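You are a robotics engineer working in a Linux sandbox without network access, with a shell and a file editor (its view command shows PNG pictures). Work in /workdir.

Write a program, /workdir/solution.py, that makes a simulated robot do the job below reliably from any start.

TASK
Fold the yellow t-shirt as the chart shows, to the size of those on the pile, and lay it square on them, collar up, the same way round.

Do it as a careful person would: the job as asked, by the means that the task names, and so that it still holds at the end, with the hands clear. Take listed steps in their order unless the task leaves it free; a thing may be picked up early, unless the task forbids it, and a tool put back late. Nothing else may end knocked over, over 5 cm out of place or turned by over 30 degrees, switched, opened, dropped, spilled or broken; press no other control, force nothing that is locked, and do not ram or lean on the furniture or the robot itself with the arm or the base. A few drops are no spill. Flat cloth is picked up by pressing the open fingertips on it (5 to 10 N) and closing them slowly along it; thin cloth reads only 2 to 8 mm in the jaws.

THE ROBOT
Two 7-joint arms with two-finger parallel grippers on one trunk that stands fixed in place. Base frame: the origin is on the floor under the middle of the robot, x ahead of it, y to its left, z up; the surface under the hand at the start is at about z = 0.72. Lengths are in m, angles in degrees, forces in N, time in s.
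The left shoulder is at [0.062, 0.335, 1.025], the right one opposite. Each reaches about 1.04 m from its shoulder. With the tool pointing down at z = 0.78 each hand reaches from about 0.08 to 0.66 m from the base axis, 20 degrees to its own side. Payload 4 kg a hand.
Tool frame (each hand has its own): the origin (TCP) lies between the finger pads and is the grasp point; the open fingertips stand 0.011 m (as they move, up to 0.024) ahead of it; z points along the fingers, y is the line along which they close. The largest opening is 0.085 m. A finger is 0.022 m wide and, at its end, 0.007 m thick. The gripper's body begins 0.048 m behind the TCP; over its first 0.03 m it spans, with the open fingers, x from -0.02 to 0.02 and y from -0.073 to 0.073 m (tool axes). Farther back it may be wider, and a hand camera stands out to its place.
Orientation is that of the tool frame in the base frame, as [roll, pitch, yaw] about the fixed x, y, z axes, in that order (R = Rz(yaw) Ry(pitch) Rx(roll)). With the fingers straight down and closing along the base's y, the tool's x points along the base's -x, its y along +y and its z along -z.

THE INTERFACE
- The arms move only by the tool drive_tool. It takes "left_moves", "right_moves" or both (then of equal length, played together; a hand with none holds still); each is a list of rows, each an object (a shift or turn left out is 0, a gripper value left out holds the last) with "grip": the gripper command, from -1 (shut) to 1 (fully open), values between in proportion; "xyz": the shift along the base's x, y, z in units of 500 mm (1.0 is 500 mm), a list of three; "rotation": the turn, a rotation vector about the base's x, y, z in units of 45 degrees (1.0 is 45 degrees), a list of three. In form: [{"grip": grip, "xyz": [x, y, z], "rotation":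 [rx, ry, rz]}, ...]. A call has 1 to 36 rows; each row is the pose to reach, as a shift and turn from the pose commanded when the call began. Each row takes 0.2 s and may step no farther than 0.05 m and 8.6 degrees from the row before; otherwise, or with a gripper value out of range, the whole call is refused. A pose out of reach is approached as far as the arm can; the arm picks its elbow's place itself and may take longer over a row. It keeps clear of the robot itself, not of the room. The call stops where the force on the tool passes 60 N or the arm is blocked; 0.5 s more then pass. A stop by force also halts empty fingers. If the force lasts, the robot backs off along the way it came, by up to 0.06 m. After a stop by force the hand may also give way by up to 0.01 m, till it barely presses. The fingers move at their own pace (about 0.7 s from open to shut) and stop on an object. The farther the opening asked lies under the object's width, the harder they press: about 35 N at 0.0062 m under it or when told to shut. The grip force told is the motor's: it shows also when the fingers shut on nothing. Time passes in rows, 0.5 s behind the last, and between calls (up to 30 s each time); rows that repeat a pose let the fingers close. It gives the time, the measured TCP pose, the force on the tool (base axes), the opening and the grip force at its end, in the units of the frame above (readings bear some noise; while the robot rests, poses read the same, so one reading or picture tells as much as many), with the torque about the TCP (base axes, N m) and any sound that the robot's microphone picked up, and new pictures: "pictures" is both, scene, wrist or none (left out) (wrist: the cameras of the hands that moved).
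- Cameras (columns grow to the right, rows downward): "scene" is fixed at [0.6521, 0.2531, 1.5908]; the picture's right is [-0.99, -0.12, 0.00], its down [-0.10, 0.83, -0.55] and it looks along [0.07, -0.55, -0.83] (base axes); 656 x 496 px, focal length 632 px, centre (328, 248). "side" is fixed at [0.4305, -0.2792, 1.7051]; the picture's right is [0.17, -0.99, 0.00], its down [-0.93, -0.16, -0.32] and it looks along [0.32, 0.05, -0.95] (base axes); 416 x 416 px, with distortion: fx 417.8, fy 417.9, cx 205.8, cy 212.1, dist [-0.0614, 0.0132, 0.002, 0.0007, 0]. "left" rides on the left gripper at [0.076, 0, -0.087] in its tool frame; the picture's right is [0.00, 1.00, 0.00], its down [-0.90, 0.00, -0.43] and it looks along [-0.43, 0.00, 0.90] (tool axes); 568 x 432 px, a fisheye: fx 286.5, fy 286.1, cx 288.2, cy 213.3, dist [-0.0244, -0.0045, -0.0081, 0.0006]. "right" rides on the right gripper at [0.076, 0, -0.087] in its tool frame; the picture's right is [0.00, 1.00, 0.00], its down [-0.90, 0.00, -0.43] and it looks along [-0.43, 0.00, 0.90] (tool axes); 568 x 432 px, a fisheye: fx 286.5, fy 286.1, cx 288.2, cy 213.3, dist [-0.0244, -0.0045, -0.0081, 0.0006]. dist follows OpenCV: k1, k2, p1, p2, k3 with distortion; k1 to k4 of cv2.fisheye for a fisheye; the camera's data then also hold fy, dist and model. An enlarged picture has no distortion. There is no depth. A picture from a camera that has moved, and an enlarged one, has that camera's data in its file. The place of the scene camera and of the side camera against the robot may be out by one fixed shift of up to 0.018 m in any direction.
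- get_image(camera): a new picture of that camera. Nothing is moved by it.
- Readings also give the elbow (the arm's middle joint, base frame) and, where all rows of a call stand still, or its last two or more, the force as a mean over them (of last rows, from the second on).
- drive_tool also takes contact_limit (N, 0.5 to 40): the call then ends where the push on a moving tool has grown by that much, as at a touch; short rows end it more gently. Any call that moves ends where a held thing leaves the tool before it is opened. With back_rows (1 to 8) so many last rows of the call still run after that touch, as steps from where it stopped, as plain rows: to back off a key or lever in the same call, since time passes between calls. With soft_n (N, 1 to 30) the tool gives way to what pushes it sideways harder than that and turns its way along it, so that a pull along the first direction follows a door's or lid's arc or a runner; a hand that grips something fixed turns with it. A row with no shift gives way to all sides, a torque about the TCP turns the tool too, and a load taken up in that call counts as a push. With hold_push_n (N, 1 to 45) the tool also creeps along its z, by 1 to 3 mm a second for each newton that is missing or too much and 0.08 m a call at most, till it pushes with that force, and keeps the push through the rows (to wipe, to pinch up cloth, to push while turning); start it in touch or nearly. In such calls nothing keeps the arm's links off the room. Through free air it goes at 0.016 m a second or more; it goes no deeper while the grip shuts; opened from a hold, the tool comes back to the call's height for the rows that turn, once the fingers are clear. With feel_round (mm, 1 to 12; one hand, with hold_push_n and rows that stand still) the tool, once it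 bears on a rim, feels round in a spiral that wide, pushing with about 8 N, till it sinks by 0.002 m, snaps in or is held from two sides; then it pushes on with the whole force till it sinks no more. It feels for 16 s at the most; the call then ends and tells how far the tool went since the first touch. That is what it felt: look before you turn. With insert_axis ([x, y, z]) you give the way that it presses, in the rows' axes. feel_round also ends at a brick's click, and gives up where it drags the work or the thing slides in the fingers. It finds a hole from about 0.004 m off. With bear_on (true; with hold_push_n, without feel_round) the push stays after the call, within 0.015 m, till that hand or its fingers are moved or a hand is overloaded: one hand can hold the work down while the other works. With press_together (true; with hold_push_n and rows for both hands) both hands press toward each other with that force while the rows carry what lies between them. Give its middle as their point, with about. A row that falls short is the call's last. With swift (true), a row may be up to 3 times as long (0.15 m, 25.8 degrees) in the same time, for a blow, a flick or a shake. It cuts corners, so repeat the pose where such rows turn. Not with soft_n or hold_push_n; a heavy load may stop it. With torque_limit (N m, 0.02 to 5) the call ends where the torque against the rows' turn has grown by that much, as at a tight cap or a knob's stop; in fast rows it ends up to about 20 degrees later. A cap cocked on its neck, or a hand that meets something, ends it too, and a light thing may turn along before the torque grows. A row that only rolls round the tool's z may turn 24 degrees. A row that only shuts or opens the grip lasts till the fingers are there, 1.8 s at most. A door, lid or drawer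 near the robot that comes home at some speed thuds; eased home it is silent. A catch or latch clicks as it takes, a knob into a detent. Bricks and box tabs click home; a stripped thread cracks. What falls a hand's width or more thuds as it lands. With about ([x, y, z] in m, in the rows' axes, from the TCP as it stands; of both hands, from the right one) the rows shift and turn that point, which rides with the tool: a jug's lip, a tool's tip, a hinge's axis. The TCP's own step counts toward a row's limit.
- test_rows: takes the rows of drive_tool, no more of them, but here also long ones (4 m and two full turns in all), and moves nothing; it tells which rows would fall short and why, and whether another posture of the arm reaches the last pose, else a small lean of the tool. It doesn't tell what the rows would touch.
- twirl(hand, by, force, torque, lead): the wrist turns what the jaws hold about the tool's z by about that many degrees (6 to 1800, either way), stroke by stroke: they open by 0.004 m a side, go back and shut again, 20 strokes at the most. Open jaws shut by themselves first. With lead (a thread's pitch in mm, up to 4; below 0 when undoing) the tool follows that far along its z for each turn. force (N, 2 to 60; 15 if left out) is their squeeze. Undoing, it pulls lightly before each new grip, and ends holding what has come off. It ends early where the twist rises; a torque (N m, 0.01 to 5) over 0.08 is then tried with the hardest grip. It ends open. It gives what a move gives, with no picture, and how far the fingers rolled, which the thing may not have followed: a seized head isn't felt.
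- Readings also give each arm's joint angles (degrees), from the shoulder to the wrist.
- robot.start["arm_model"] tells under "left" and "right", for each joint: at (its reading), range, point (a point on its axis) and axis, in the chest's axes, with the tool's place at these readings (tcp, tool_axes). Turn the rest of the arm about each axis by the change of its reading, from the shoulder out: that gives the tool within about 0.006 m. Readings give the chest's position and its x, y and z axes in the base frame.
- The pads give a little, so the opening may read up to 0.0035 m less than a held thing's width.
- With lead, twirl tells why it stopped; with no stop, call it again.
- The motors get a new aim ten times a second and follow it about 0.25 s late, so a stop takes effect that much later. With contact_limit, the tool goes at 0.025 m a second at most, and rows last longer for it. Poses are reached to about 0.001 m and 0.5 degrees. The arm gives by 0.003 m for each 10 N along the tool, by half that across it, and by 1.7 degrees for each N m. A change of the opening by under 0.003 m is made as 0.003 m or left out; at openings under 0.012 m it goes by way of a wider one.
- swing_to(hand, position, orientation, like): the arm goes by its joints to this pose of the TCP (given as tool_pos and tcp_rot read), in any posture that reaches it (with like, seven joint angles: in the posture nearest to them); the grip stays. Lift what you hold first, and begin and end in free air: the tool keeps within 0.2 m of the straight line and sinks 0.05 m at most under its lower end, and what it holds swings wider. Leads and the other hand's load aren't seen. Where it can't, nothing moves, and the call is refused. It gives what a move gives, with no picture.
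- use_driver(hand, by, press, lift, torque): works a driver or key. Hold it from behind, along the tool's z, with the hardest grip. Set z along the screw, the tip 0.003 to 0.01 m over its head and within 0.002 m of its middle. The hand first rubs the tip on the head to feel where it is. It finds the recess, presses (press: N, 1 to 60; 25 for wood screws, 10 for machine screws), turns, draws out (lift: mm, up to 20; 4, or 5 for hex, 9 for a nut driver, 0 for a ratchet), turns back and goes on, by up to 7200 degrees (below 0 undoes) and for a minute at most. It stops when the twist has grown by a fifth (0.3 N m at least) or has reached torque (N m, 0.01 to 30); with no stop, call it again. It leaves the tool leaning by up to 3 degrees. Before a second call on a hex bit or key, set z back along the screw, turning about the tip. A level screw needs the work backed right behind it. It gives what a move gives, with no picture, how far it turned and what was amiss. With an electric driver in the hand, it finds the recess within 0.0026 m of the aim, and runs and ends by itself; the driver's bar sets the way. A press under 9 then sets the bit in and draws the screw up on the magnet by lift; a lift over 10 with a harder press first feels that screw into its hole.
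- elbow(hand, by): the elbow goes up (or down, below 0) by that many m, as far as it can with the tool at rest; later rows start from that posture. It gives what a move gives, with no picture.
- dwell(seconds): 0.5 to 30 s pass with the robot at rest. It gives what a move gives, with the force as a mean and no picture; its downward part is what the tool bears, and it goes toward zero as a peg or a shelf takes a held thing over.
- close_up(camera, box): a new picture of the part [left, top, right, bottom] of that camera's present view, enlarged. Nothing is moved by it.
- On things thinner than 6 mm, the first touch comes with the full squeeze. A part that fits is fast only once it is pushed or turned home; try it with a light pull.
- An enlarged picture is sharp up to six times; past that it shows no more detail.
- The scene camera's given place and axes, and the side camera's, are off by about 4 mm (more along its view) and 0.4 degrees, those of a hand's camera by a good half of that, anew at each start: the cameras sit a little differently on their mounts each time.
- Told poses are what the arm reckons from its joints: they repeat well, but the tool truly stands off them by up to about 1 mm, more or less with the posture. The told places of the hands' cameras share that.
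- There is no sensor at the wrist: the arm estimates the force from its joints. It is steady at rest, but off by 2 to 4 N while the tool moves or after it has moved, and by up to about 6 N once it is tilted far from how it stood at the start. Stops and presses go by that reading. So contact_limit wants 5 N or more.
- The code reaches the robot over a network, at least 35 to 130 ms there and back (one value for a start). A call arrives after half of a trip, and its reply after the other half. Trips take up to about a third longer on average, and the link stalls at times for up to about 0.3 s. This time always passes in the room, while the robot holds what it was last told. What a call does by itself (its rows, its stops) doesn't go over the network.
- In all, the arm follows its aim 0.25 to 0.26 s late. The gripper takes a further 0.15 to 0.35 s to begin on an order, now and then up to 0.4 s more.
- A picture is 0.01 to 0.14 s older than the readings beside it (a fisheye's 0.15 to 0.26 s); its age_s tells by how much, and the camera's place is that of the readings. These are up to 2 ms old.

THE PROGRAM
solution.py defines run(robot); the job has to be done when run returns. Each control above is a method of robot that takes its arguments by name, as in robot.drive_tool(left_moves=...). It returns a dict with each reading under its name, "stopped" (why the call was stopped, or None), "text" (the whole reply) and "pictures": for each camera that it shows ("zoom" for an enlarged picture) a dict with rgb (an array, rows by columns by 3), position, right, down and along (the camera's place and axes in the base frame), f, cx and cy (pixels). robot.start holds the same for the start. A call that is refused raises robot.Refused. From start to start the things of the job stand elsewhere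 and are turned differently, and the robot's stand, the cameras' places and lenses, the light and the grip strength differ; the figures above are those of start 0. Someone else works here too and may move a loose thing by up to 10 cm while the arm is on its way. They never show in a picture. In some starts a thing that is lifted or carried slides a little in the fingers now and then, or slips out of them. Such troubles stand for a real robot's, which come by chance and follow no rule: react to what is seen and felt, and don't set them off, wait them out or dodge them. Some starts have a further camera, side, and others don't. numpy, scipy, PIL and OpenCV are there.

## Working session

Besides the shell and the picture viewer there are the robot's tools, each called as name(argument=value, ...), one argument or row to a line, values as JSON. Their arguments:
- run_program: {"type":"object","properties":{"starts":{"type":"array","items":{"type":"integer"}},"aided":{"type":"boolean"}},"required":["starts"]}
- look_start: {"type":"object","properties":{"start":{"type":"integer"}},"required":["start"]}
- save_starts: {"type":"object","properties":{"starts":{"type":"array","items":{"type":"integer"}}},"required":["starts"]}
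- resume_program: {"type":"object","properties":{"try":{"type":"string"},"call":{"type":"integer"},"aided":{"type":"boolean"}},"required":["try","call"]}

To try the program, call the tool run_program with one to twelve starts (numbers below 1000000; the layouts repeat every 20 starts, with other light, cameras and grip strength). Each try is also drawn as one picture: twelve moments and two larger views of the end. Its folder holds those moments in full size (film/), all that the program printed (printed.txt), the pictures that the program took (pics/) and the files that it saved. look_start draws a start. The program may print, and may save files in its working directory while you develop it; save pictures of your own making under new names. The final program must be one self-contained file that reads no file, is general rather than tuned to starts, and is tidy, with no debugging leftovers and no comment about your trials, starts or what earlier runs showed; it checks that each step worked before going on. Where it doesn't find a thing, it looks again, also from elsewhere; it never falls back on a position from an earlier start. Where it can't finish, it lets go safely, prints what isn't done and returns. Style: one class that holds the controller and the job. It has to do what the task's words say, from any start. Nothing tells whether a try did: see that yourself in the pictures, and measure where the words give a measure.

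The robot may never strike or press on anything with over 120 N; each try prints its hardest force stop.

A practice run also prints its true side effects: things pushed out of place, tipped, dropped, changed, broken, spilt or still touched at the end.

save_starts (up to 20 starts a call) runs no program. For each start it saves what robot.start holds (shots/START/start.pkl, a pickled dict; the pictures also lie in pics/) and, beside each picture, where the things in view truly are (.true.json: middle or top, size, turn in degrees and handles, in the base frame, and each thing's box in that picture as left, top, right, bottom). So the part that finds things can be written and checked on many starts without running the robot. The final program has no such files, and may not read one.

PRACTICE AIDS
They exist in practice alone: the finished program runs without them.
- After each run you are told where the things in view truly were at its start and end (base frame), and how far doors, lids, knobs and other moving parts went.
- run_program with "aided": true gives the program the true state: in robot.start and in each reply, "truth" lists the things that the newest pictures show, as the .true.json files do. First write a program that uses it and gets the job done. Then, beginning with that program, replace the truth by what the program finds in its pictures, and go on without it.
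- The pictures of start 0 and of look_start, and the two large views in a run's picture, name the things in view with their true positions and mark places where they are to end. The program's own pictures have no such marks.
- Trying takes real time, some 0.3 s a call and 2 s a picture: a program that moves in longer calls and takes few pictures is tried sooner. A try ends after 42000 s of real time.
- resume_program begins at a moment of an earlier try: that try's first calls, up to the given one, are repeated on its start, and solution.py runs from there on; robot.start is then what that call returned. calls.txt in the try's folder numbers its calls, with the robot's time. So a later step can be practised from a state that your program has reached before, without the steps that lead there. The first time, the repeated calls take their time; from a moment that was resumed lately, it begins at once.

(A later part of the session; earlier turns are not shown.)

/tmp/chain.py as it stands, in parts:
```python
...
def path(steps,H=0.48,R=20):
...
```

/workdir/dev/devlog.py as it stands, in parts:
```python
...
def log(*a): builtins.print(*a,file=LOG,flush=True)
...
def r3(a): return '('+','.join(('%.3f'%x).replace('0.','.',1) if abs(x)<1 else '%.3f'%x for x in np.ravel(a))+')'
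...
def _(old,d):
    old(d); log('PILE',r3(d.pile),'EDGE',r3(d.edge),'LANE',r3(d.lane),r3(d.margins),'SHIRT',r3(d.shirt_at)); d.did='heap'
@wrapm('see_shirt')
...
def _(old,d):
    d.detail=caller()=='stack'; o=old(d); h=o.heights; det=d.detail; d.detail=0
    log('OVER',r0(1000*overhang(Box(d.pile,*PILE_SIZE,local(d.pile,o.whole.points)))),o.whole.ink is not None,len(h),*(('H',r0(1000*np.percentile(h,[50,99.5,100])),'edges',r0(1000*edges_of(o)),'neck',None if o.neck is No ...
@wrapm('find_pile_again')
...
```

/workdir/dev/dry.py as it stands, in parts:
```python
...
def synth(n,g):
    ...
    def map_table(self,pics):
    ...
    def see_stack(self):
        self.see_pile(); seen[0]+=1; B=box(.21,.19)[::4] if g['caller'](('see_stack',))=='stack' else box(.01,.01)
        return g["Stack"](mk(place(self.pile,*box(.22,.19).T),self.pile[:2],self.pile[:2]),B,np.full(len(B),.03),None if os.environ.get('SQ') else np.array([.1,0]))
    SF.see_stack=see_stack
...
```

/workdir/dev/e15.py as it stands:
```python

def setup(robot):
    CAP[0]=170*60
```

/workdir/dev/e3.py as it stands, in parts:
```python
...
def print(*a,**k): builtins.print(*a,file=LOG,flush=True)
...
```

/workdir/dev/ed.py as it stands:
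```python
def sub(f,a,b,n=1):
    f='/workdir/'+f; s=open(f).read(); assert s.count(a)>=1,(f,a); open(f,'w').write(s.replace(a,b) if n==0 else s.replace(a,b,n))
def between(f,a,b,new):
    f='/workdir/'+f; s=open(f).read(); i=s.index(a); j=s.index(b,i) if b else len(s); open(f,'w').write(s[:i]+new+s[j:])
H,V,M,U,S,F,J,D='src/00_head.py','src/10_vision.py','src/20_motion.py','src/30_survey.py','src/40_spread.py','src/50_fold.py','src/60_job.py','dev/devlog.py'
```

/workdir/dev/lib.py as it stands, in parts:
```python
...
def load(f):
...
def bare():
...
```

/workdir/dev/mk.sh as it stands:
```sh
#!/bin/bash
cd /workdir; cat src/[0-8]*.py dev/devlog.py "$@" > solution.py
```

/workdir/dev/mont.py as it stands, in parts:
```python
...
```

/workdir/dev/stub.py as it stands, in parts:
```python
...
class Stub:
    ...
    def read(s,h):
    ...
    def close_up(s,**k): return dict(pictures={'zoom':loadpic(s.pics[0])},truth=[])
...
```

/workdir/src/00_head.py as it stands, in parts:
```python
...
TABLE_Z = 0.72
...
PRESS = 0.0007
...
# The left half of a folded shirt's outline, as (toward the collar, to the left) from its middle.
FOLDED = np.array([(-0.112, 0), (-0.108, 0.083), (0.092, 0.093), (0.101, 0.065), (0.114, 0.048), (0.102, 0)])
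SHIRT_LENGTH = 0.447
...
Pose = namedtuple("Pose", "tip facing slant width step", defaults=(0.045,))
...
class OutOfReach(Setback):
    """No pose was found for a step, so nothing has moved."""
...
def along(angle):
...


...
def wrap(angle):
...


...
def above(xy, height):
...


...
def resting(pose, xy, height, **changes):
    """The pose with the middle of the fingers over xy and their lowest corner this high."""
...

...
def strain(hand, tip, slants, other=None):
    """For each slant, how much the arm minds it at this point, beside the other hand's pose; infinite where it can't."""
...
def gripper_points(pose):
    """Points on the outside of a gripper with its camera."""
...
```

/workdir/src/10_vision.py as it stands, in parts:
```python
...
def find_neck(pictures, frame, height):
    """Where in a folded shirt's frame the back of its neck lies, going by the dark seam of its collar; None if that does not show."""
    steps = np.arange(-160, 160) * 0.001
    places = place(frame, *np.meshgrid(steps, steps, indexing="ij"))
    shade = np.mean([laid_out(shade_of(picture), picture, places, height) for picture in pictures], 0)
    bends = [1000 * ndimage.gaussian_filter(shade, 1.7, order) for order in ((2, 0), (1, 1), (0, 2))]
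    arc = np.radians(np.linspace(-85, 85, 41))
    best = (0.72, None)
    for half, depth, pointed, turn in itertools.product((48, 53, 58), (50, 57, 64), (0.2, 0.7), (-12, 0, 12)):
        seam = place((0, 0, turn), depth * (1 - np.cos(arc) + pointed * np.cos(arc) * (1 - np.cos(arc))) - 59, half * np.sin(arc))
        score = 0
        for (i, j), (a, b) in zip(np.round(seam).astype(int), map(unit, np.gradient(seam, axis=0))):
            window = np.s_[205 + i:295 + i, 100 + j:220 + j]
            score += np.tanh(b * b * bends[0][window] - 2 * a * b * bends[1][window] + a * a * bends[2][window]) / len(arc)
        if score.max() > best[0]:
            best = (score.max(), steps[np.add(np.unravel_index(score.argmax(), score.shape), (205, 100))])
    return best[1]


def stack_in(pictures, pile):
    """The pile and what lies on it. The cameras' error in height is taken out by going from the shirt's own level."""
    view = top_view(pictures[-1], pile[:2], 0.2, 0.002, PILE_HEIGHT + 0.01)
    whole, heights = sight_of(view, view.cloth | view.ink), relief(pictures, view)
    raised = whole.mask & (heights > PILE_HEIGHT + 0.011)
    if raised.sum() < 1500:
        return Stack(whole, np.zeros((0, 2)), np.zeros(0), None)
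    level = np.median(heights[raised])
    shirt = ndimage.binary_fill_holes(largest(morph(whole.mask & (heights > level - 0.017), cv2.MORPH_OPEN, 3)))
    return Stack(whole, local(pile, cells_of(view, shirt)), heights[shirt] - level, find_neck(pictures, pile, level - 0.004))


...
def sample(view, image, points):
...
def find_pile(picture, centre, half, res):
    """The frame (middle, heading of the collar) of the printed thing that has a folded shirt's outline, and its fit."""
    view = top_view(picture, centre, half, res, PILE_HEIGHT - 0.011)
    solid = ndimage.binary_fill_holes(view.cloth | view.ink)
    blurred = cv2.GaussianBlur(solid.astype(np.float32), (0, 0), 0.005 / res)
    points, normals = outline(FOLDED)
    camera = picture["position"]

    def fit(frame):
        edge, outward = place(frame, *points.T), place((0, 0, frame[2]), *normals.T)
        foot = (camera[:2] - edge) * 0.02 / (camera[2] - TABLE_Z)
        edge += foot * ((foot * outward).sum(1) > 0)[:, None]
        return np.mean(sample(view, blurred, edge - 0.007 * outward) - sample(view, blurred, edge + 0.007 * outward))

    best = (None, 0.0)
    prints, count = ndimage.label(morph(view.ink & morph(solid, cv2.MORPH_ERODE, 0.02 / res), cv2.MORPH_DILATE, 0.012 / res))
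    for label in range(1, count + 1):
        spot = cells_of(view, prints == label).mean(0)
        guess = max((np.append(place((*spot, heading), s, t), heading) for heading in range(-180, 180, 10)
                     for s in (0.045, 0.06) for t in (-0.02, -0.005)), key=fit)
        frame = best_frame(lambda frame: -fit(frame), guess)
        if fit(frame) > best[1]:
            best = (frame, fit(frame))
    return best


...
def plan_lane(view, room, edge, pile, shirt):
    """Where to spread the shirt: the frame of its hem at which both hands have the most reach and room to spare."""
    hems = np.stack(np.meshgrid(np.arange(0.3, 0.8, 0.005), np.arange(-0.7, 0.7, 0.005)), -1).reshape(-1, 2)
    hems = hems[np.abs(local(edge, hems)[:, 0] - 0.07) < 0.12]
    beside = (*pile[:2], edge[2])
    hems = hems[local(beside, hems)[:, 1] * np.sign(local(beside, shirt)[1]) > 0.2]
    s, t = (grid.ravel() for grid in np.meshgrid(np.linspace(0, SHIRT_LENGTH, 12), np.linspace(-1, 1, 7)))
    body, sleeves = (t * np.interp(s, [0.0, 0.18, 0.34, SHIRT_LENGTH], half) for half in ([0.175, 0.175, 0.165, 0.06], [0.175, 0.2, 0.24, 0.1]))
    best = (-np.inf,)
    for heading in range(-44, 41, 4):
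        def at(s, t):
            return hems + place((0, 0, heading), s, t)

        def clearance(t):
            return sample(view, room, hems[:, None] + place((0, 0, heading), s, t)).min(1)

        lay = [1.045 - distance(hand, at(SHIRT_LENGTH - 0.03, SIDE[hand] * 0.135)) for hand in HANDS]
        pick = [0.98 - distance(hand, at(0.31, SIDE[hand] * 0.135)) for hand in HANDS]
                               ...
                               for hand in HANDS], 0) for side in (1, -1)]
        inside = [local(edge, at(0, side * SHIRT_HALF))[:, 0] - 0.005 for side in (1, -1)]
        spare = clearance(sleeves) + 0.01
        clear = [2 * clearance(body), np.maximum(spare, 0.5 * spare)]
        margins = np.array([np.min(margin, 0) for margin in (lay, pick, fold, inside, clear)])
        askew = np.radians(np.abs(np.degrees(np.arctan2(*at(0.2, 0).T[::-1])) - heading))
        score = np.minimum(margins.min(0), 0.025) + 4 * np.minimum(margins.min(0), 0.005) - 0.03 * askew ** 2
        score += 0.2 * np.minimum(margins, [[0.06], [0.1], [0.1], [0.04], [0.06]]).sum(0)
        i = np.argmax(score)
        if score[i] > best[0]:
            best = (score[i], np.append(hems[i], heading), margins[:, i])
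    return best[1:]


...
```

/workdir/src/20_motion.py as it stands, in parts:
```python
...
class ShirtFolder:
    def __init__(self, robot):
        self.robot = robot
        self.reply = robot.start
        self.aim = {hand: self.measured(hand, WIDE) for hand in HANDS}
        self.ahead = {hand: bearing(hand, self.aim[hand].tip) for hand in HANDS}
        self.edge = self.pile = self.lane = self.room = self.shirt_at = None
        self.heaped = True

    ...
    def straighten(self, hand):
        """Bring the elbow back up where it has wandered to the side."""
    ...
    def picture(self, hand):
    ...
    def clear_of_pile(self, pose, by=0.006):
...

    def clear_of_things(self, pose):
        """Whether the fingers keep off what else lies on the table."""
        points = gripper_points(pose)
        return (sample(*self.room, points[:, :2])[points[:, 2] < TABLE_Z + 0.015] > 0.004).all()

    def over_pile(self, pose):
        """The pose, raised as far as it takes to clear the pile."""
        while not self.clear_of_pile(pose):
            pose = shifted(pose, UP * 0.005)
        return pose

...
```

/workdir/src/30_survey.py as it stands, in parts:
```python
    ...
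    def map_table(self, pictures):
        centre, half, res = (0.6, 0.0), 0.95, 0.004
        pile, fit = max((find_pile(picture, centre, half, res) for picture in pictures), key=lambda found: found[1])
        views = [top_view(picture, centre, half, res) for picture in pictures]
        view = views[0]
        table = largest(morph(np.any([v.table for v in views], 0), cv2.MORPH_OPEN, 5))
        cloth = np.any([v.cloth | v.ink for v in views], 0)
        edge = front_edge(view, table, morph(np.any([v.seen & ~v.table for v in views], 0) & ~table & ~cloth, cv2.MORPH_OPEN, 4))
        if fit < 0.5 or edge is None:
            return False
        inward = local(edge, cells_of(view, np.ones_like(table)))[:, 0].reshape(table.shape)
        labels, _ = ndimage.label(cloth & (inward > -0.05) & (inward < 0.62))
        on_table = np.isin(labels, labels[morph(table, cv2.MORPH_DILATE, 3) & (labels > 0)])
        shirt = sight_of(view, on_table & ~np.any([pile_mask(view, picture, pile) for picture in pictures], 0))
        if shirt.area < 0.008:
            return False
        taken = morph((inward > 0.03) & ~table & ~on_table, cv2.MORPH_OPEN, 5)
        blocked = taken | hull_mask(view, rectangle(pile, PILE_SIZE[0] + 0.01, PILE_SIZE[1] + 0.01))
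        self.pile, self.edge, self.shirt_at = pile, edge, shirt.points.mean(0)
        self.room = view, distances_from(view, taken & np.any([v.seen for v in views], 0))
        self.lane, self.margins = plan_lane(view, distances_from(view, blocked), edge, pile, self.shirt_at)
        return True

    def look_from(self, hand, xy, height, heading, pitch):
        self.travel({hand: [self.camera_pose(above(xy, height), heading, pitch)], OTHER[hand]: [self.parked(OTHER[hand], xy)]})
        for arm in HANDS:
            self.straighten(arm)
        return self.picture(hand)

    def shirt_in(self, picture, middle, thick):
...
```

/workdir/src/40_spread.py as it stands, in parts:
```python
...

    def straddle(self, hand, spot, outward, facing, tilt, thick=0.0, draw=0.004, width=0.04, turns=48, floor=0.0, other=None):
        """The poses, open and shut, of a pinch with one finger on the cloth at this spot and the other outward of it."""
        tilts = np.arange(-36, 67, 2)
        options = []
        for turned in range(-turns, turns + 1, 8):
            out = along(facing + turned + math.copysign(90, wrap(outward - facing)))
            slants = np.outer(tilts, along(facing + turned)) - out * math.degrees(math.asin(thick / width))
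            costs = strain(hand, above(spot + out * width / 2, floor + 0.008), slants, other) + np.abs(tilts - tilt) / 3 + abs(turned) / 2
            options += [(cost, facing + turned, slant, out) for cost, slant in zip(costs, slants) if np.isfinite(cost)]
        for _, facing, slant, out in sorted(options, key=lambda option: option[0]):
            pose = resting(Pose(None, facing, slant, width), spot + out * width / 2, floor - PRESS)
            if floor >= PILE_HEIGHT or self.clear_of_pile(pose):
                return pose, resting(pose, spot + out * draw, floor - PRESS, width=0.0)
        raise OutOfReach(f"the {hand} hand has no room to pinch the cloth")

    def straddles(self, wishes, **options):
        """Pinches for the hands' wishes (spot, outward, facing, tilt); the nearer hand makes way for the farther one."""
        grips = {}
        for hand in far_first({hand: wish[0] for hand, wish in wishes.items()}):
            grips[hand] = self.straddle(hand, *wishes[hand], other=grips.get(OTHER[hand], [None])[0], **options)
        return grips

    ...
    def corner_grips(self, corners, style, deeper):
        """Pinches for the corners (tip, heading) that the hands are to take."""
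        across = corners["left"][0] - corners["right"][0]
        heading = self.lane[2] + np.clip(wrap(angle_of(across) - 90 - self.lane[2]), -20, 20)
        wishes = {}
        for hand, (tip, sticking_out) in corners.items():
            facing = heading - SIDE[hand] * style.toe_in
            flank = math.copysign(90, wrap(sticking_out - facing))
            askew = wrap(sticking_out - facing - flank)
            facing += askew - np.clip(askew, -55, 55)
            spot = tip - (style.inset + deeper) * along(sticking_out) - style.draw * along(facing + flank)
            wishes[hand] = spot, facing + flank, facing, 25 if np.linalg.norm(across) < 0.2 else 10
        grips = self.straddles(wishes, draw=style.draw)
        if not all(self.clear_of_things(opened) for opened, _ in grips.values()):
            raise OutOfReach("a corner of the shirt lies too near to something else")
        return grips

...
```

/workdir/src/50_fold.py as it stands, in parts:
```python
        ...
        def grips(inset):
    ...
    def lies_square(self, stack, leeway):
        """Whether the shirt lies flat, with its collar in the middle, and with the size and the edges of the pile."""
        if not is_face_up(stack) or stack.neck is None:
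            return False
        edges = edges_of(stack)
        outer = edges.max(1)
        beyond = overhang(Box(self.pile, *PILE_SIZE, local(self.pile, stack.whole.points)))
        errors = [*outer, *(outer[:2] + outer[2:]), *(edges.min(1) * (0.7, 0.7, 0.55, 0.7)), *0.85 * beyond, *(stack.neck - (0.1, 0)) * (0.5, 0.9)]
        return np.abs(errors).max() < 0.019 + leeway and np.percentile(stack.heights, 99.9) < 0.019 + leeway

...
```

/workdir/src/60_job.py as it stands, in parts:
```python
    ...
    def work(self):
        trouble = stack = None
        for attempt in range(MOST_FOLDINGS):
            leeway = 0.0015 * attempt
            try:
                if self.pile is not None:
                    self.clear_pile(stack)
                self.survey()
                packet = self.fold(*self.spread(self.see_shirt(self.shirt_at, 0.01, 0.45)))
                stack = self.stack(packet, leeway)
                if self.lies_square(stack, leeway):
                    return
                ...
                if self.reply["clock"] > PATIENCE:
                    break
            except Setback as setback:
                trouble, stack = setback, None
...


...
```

```bash
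cd /workdir && grep -n "floor" src/*.py | cut -c1-120; cat > /tmp/ed3.py <<'E'
from ed import *
sub(H,'''FOLDED = np.array([(-0.112, 0), (-0.108, 0.083), (0.092, 0.093), (0.101, 0.065), (0.114, 0.048), (0.102, 0)])''',
'''FOLDED = np.array([(-0.115, 0), (-0.111, 0.083), (0.089, 0.093), (0.098, 0.065), (0.111, 0.048), (0.099, 0)])''')
sub(V,'''for s in (0.045, 0.06) for t''','''for s in (0.048, 0.063) for t''')
sub(V,'level - 0.017','level - 0.019')
between(M,'''    def clear_of_things(''','''    def over_pile(''','''    def clearance(self, pose):
        """How far the gripper keeps off the chart, which leans back, and whatever else stands on the table."""
        points = gripper_points(pose)
        return (sample(*self.room, points[:, :2]) + 0.3 * (points[:, 2] - TABLE_Z)).min()

''')
between(S,'''    def straddle(''','''    def straddles(''','''    def straddle(self, hand, spot, outward, facing, tilt, thick=0.0, draw=0.004, width=0.04, turns=48, other=None):
        """The poses, open and shut, of a pinch with one finger on the cloth at this spot and the other outward of it."""
        tilts = np.arange(-36, 67, 2)
        options = []
        for turned in range(-turns, turns + 1, 8):
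            out = along(facing + turned + math.copysign(90, wrap(outward - facing)))
            slants = np.outer(tilts, along(facing + turned)) - out * math.degrees(math.asin(thick / width))
            costs = strain(hand, above(spot + out * width / 2, 0.008), slants, other) + np.abs(tilts - tilt) / 3 + abs(turned) / 2
            options += [(cost, facing + turned, slant, out) for cost, slant in zip(costs, slants) if np.isfinite(cost)]
        least, best = np.inf, None
        for cost, facing, slant, out in sorted(options, key=lambda option: option[0]):
            if cost >= least:
                break
            pose = resting(Pose(None, facing, slant, width), spot + out * width / 2, -PRESS)
            cost += 1000 * max(0.01 - self.clearance(pose), 0)
            if cost < least and self.clear_of_pile(pose):
                least, best = cost, (pose, resting(pose, spot + out * draw, -PRESS, width=0.0))
        if best is None:
            raise OutOfReach(f"the {hand} hand has no room to pinch the cloth")
        return best

''')
sub(S,'''        if not all(self.clear_of_things(opened) for opened, _ in grips.values()):''','''        if min(self.clearance(opened) for opened, _ in grips.values()) < 0.004:''')
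sub(U,'''            self.straighten(arm)
        return self.picture(hand)''','''            self.straighten(arm)
        self.reply = self.robot.dwell(seconds=0.5)
        return self.picture(hand)''')
sub(F,'''*0.85 * beyond''','''*beyond''')
E
dev/mk.sh dev/e15.py; sed -n 1,200p dev/stub.py | cut -c1-200 | head -70; for n in $(seq 0 19); do python3 dev/dry.py $n >/dev/null 2>&1; grep -m1 -A1 "^HOLD" /tmp/x_start$n/log.txt | tail -1 | cut -c1-60; done > /tmp/before.txt; PYTHONPATH=dev python3 /tmp/ed3.py
```

```text
src/40_spread.py:11:    def straddle(self, hand, spot, outward, facing, tilt, thick=0.0, draw=0.004, width=0.04, turns=4
src/40_spread.py:18:            costs = strain(hand, above(spot + out * width / 2, floor + 0.008), slants, other) + np.a
src/40_spread.py:21:            pose = resting(Pose(None, facing, slant, width), spot + out * width / 2, floor - PRESS)
src/40_spread.py:22:            if floor >= PILE_HEIGHT or self.clear_of_pile(pose):
src/40_spread.py:23:                return pose, resting(pose, spot + out * draw, floor - PRESS, width=0.0)
import sys,os,pickle,numpy as np,math,json,glob,cv2
sys.path.insert(0,'/workdir/dev')
from kin import *
def loadpic(f):
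    j=json.load(open(f.replace('.png','.json'))); j['rgb']=cv2.imread(f)[:,:,::-1].copy()
    for k in('position','right','down','along'): j[k]=np.array(j[k])
    return j
class Stub:
    """kinematics by min-norm IK; pictures replayed from a list"""
    class Refused(Exception): pass
    def __init__(s,n,pics):
        s.start=pickle.load(open(f'/workdir/shots/{n%20}/start.pkl','rb')); s.o=dict(s.start); s.pics=list(pics); s.arm={h:Arm(h) for h in('left','right')}
        s.q={h:np.array(s.o[h+'_joint angles']) for h in s.arm}; s.cmd={h:(np.array(s.o[h+'_tool_pos']),Rot.from_euler('xyz',s.o[h+'_tcp_rot'],degrees=True)) for h in s.arm}
        s.emin=9; s.gap=9; s.notes=[]; s.lim=0; s.shut={h:0 for h in s.arm}
    def read(s,h):
        p,R=s.cmd[h]; s.o[h+'_tool_pos']=p.round(4).tolist(); s.o[h+'_tcp_rot']=R.as_euler('xyz',degrees=True).round(2).tolist()
        s.o[h+'_joint angles']=s.q[h].round(1).tolist(); s.o[h+'_elbow']=s.arm[h].fk(s.q[h])[2][3].tolist()
    def watch(s):
        C={}
        for h in s.arm:
            x,X,P,_=s.arm[h].fk(s.q[h]); t=np.linspace(0,1,8)[:,None]; z=X[:,2]
            pts=[P[1]+(P[3]-P[1])*t,P[3]+(P[5]-P[3])*t,P[5]+(x-z*0.06-P[5])*t,x+z*0.02-z*0.08*t,[x+X@[0.076,0,-0.087]]]
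            C[h]=(np.vstack(pts),np.r_[[0.055]*24,np.linspace(0.012,0.045,8),0.025])
            if h=='right': s.emin=min(s.emin,P[3][1],P[5][1])
        g=(np.linalg.norm(C['left'][0][:,None]-C['right'][0],axis=2)-C['left'][1][:,None]-C['right'][1]).min()
        if g<s.gap: s.gap=g; s.gap_at=s.o['clock']
    def drive_tool(s,**a):
        hs=[h for h in s.arm if h+'_moves' in a]; n=len(a[hs[0]+'_moves']); base=dict(s.cmd); assert 1<=n<=36
        for i in range(n):
            for h in hs:
                r=a[h+'_moves'][i]; q=base[h][0]+np.array(r['xyz'])*0.5; Q=Rot.from_rotvec(np.array(r['rotation'])*math.pi/4)*base[h][1]; lp,lr=s.cmd[h]
                k=3 if a.get('swift') else 1
                assert np.linalg.norm(q-lp)<=0.05*k and np.degrees((lr.inv()*Q).magnitude())<=8.6*k,(np.linalg.norm(q-lp),np.degrees((lr.inv()*Q).magnitude())); assert -1<=r['grip']<=1
                s.q[h]=s.arm[h].line(s.q[h],q,Q.as_matrix(),n=1,it=12); s.cmd[h]=(q,Q); x=s.arm[h].fk(s.q[h])[0]
                if np.linalg.norm(x-q)>0.004: s.notes.append('short %s t=%.0f %s'%(h,s.o['clock'],s.q[h].round()))
                s.o[h+'_grip_width']=max(0.006,(r['grip']+1)*0.0425)
            s.o['clock']+=0.2; s.watch()
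        for h in hs: s.read(h)
        s.o['clock']+=0.6; s.o['stopped']=None; return dict(s.o)
    def swing_to(s,hand,position,orientation,like):
        R=Rot.from_euler('xyz',orientation,degrees=True); s.q[hand]=s.arm[hand].line(np.array(like,float),np.array(position),R.as_matrix()); s.cmd[hand]=(np.array(position),R); s.read(hand); s.o['cloc
    def get_image(s,camera):
        f=s.pics.pop(0) if len(s.pics)>1 else s.pics[0]; return dict(pictures={camera:loadpic(f)},truth=[])
    def close_up(s,**k): return dict(pictures={'zoom':loadpic(s.pics[0])},truth=[])
def play(n,pics,fn='run'):
    os.makedirs(f'/tmp/x_start{n}',exist_ok=True); os.chdir(f'/tmp/x_start{n}'); g={}
    exec(compile(open('/workdir/solution.py').read(),'solution.py','exec'),g); r=Stub(n,pics); g[fn](r)
    print(n,'t %.0f emin %.2f gap %.3f at %.0f'%(r.o['clock'],r.emin,r.gap,r.gap_at),r.notes[:2],len(r.notes)); return r
```

```bash
cd /workdir && cat > /tmp/ed4.py <<'E'
from ed import *
sub(V,'''    best = (-np.inf,)
    for heading in range(-44, 41, 4):''','''    best = (-np.inf, None)
    for heading in range(-44, 41, 4):''')
sub(V,'''        i = np.argmax(score)
        if score[i] > best[0]:
            best = (score[i], np.append(hems[i], heading), margins[:, i])
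    return best[1:]''','''        if score.max() > best[0]:
            best = (score.max(), np.append(hems[np.argmax(score)], heading))
    return best[1]''')
sub(U,'self.lane, self.margins = ','self.lane = ')
sub(J,'except Setback as setback:','except (Setback, self.robot.Refused) as setback:')
sub(D,"r3(d.lane),r3(d.margins),","r3(d.lane),")
sub(D,"np.percentile(h,[50,99.5,100])","np.percentile(h,[99,99.9,100])")
sub('dev/dry.py','np.full(len(B),.03)','np.full(len(B),.012)')
sub('dev/stub.py','    def close_up(','    def dwell(s,seconds): s.o["clock"]+=seconds; s.o["stopped"]=None; return dict(s.o)\n    def close_up(')
E
PYTHONPATH=dev python3 /tmp/ed4.py; dev/mk.sh dev/e15.py; for n in $(seq 0 19); do python3 dev/dry.py $n 2>&1 | cut -c1-230;  done; for n in $(seq 0 19); do grep -m1 -A1 "^HOLD" /tmp/x_start$n/log.txt | tail -1 | cut -c1-60; done > /tmp/after.txt; diff /tmp/before.txt /tmp/after.txt
```

```text
0 t 178 emin -0.60 gap -0.012 at 90 [] 0 [] [' (.535,.000,.000) SHIRT (.672,-.122)\n']
1 t 204 emin -0.74 gap 0.025 at 199 [] 0 [] [' (.595,-.315,16.000) SHIRT (.615,-.241)\n']
2 t 174 emin -0.40 gap 0.022 at 164 [] 0 [] [' (.545,.290,.000) SHIRT (.693,.316)\n']
3 t 204 emin -0.78 gap 0.030 at 195 [] 0 [] [' (.640,-.335,12.000) SHIRT (.724,-.341)\n']
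4 t 204 emin -0.81 gap 0.019 at 193 [] 0 [] [' (.600,-.305,16.000) SHIRT (.617,-.265)\n']
5 t 192 emin -0.68 gap 0.025 at 179 [] 0 [] [' (.620,-.290,20.000) SHIRT (.695,-.236)\n']
6 t 172 emin -0.48 gap 0.010 at 84 [] 0 [] [' (.550,.075,8.000) SHIRT (.652,-.071)\n']
7 t 172 emin -0.51 gap -0.004 at 87 [] 0 [] [' (.550,.075,8.000) SHIRT (.658,.034)\n']
8 t 171 emin -0.46 gap -0.004 at 87 [] 0 [] [' (.540,.095,4.000) SHIRT (.623,-.036)\n']
9 t 183 emin -0.38 gap 0.025 at 174 [] 0 [] [' (.530,.375,.000) SHIRT (.729,.417)\n']
10 t 168 emin -0.48 gap 0.011 at 87 [] 0 [] [' (.535,.165,4.000) SHIRT (.686,-.057)\n']
11 t 178 emin -0.35 gap 0.003 at 93 [] 0 [] [' (.510,.275,.000) SHIRT (.662,.235)\n']
12 t 167 emin -0.36 gap -0.005 at 86 [] 0 [] [' (.555,.200,.000) SHIRT (.725,.224)\n']
13 t 195 emin -0.73 gap 0.025 at 184 [] 0 [] [' (.605,-.305,20.000) SHIRT (.701,-.236)\n']
14 t 184 emin -0.36 gap -0.015 at 174 [] 0 [] [' (.490,.405,.000) SHIRT (.654,.417)\n']
15 t 186 emin -0.39 gap 0.003 at 83 [] 0 [] [' (.495,.390,.000) SHIRT (.658,.394)\n']
16 t 180 emin -0.36 gap 0.021 at 170 [] 0 [] [' (.480,.435,.000) SHIRT (.674,.356)\n']
17 t 207 emin -0.69 gap 0.025 at 197 [] 0 [] [' (.640,-.265,16.000) SHIRT (.647,-.207)\n']
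18 t 169 emin -0.38 gap 0.011 at 158 [] 0 [] [' (.520,.265,.000) SHIRT (.611,.307)\n']
19 t 171 emin -0.38 gap 0.001 at 86 [] 0 [] [' (.515,.260,.000) SHIRT (.658,.213)\n']
7c7
< GRIPS r f48 s(7,7) l f8 s(10,1)
---
> GRIPS r f48 s(4,4) l f8 s(10,1)
9c9
< GRIPS r f47 s(0,0) l f-1 s(10,-0)
---
> GRIPS r f47 s(-1,-1) l f-1 s(10,-0)
```

```bash
cd /workdir && python3 - <<'E'
import sys; sys.path.insert(0,'/workdir/dev')
from lib import *
for D in ['/workdir/runs/019_start65','/workdir/runs/020_start75','/workdir/runs/020_start94','/workdir/runs/019_start62']:
    P=sorted(f for f in glob.glob(D+'/pics/*.png') if '000_' not in f and 'zoom' not in f and 'scene' not in f)[:4]
    d=bare(); d.map_table([load(f) for f in P]); L=open(D+'/log.txt').read().split('\n'); o=[]
    for i,l in enumerate(L):
        if l.startswith('GRIPS'):
            pl=[x for x in L[i:i+4] if x.startswith(' pinch')]
            if not pl: continue
            for h,f,a,b in re.findall(r'([lr]) f(-?\d+) s\((-?\d+),(-?\d+)\)',l):
                tip=np.array(list(map(float,re.search(h.upper()+r'\(([^)]*)\)',pl[0]).group(1).split(','))))
                c=d.clearance(Pose(tip,float(f),np.array([float(a),float(b)]),0.04))
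                if c<0.03: o.append('%s%.0f/%.0f'%(h,1000*c,1000*sample(*d.room,[tip[:2]])[0]))
    print(D[-11:],o)
E
python3 dev/stackview2.py '019_.*' | cut -c1-150
```

```text
019_start65 ['r19/69', 'r20/93', 'r6/80', 'r-39/31', 'r28/86']
020_start75 []
020_start94 []
019_start62 []
019_167:0 top 22 H 14 | edges   1   2   4   3 -39  -3  -6  -2 | beyond   5   7 -10  -2 | neck  71   2 S [0, 0, 1, 1]
019_62:0  top 25 H 20 | edges   6   5 -12 -12 -29 -14   1   1 | beyond  18  -4 -14   5 | neck  81   5 S [0, 1, 1, 1]
019_62:1  top 17 H 20 | edges  -2   9 -14 -10 -17 -11   2   7 | beyond  19  -8 -13  11 | neck  82  12 S [0, 1, 1, 1]
019_62:2  top 17 H 18 | edges   8   9 -11 -10 -17  -6   3   6 | beyond  20  -4 -14   8 | neck  82  12 S [0, 1, 1, 1]
019_65:0  top 40 H 32 | edges -16  -7   8  -7 -19 -14  -9   2 | beyond  -6   8 -12  12 | neck None S [0, 0, 0, 0]
019_65:1  top  6 H 10 | edges -11  -6   8  -4  16   9  -9  10 | beyond  -6   9   7  12 | neck 106  12 - [1, 1, 1, 1]
019_65:2  top  5 H  8 | edges -11  -6   8  -4  16   6  -9   9 | beyond  -6   9   7  12 | neck 106  13 - [1, 1, 1, 1]
019_66:0  top 11 H 14 | edges  -8  -3  11   9  -8 -11 -10  14 | beyond   6  11 -12  15 | neck  82  38 - [0, 0, 0, 0]
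019_66:1  top 19 H 16 | edges -26 -32 -17   7   6  13 -16  -6 | beyond  -8   9  15  10 | neck  64  15 - [0, 0, 0, 0]
019_66:2  top 17 H 16 | edges -24 -32  -9   8   8  10 -16  -2 | beyond  -8  10  14  11 | neck None - [0, 0, 0, 0]
019_71:0  top 13 H 12 | edges  -8  -8   9  -1   8   2  -4   9 | beyond  -4  10   5  10 | neck 104   4 S [1, 1, 1, 1]
019_71:1  top  8 H  8 | edges  -8  -6   7  -4   8   2  -7   9 | beyond  -3   8   1  12 | neck 106   4 - [1, 1, 1, 1]
019_71:2  top  8 H 10 | edges  -8  -6   7  -4  10  -2  -7  10 | beyond  -4   8   3  12 | neck 108   4 - [1, 1, 1, 1]
019_74:0  top 19 H 16 | edges   1   2  -5  -9 -35  -8  14   4 | beyond  15  -3 -15  15 | neck  76  13 S [0, 1, 1, 1]
019_74:1  top 26 H 22 | edges -18 -20  -1 -13   7   4  -5   6 | beyond  -9   2  23   7 | neck  45  40 - [0, 0, 0, 0]
019_74:2  top 32 H 24 | edges -59 -40 -135  -2  16   3 -18   8 | beyond  -9   4  36  10 | neck None - [0, 0, 0, 0]
019_78:0  top  8 H 12 | edges   5   9  12   9 -18 -10  18  23 | beyond   9  13 -14  24 | neck  75  22 S [0, 0, 0, 0]
019_78:1  top  8 H 12 | edges   7   9  11   7  -9  -9  16  23 | beyond  10  11 -14  25 | neck  71  16 S [0, 0, 0, 0]
019_78:2  top  7 H 10 | edges   7   9  11   8  -9 -10  16  23 | beyond  10  11 -14  25 | neck  70  16 - [0, 0, 0, 0]
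019_89:0  top 21 H 20 | edges   2  -8   2   0 -30 -10  -5  -4 | beyond   6   9 -16   1 | neck  89  -7 S [0, 1, 1, 1]
019_89:1  top  9 H 12 | edges   4 -12   8   0 -11 -17  -6  -2 | beyond   7   9 -15   2 | neck  73   2 S [1, 1, 1, 1]
019_89:2  top  9 H 12 | edges   5  -8   7   0 -11 -17  -6  -1 | beyond   8   7 -16   1 | neck  74   3 S [1, 1, 1, 1]
```

View /tmp/a.png

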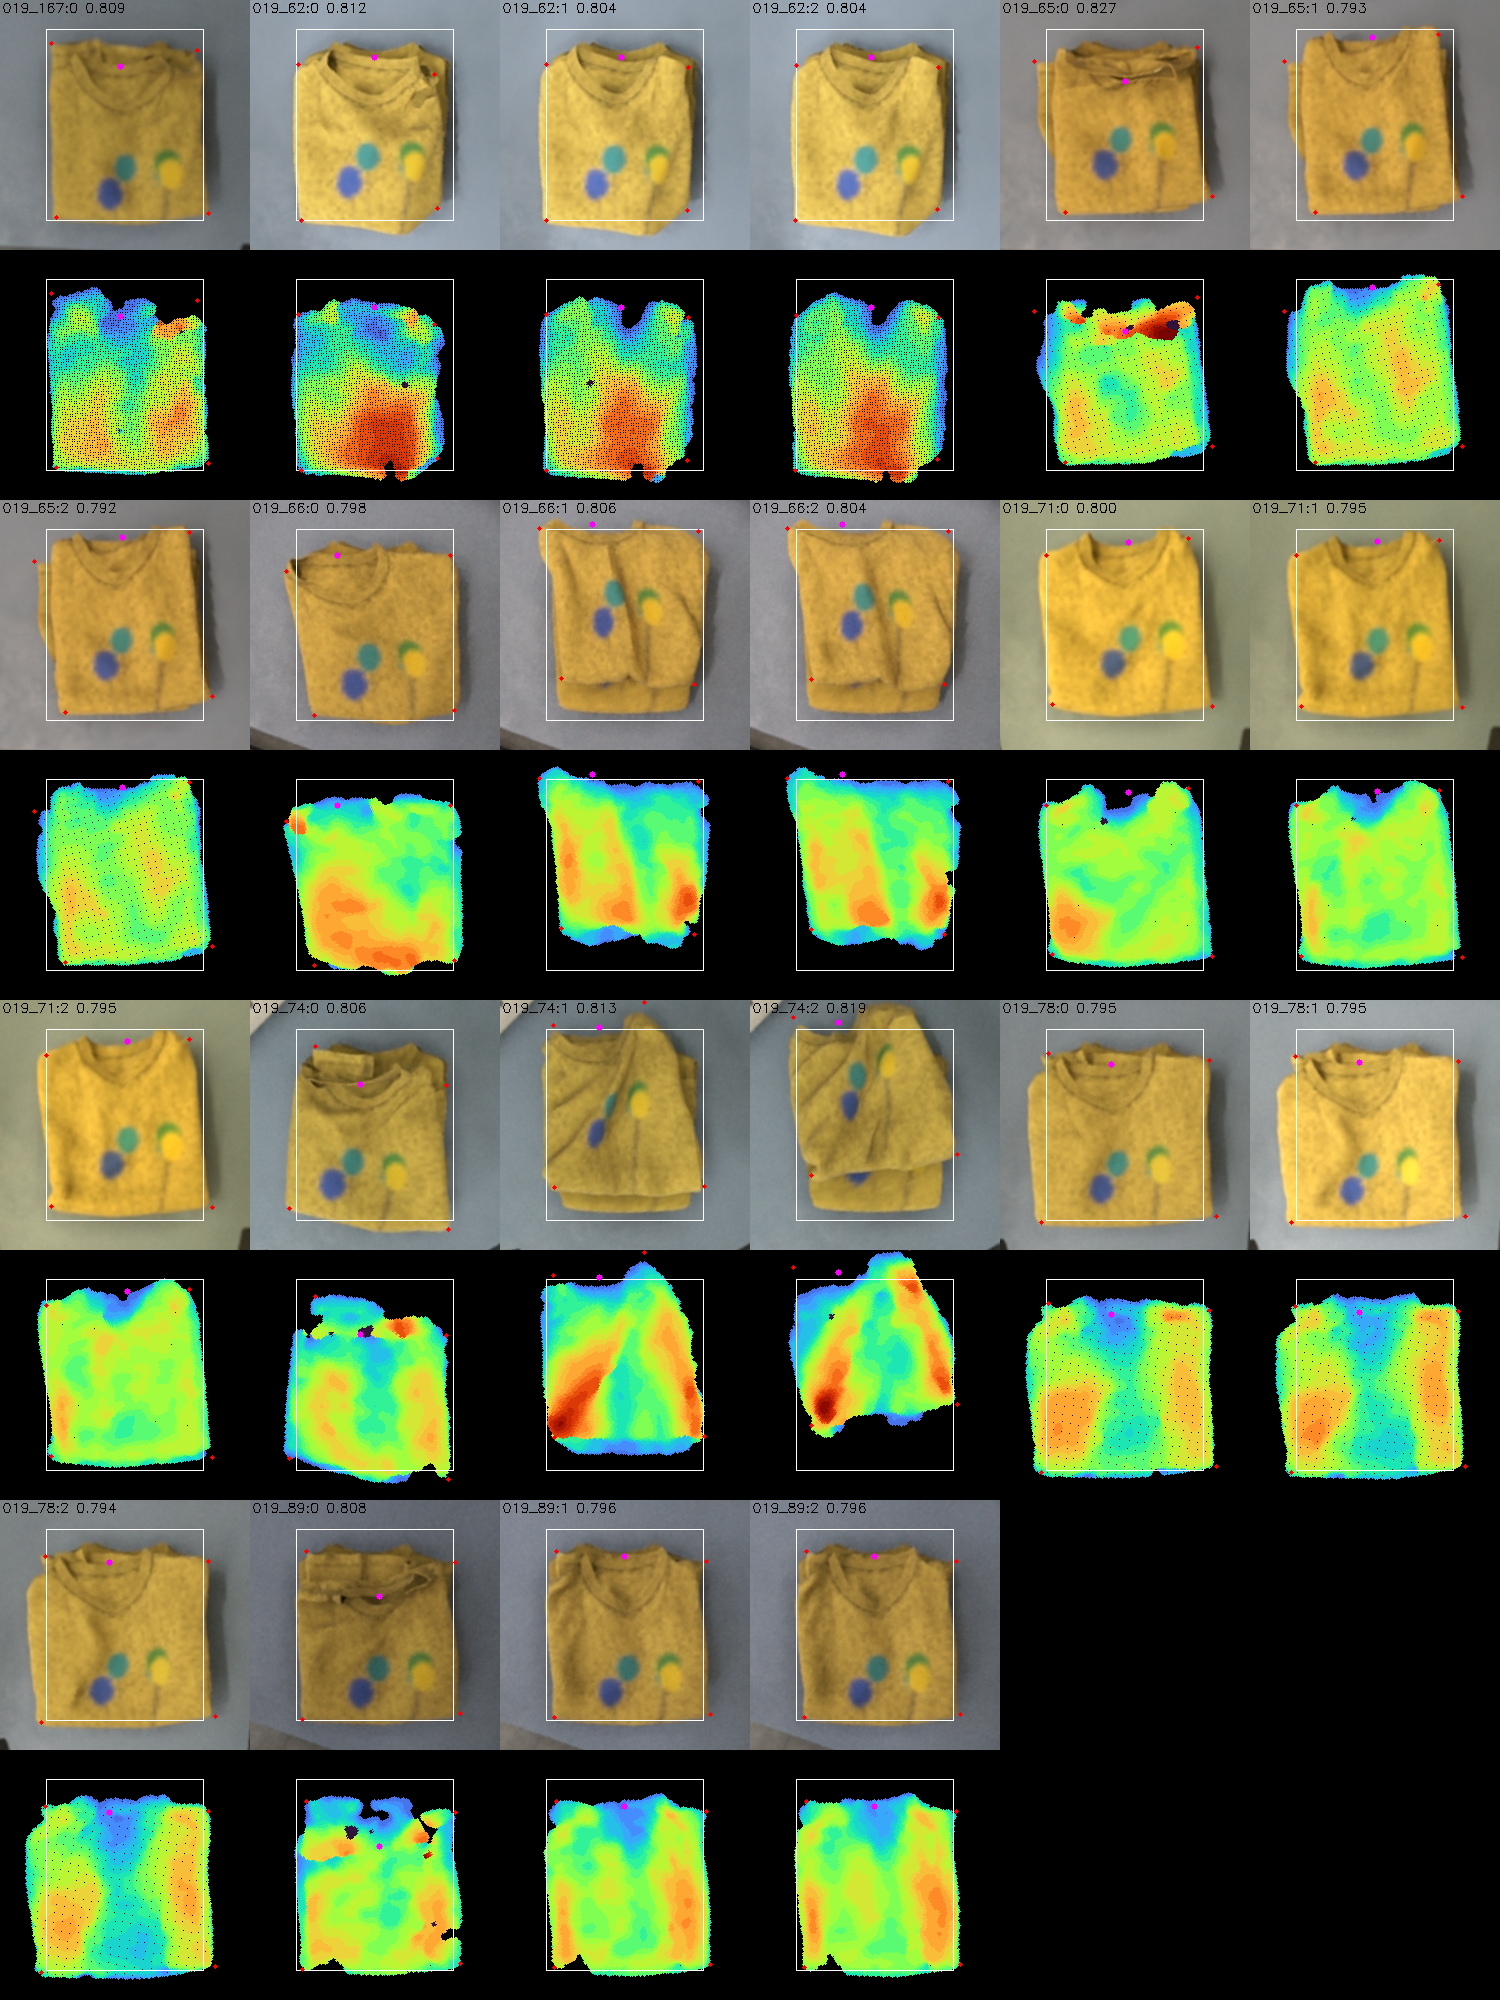

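```bash
cd /workdir && sed -i 's/level - 0.019/level - 0.018/' src/10_vision.py && rm /tmp/stk2_*; printf '\ndef setup(robot):\n    CAP[0]=150*60\n' > dev/e16.py && dev/mk.sh dev/e16.py && SQ=1 FOLDINGS=2 python3 dev/dry.py 3 9 | cut -c1-200
```

```text
Not done: the shirt is not folded neatly onto the pile, because the shirt would not lie flat.
3 t 581 emin -0.78 gap 0.030 at 211 [] 0 ['SETBACK the shirt would not lie flat'] [' (.640,-.335,12.000) SHIRT (.724,-.341)\n']
Not done: the shirt is not folded neatly onto the pile, because the shirt would not lie flat.
9 t 527 emin -0.42 gap 0.025 at 174 [] 0 ['SETBACK the shirt would not lie flat'] [' (.530,.375,.000) SHIRT (.729,.417)\n']
```

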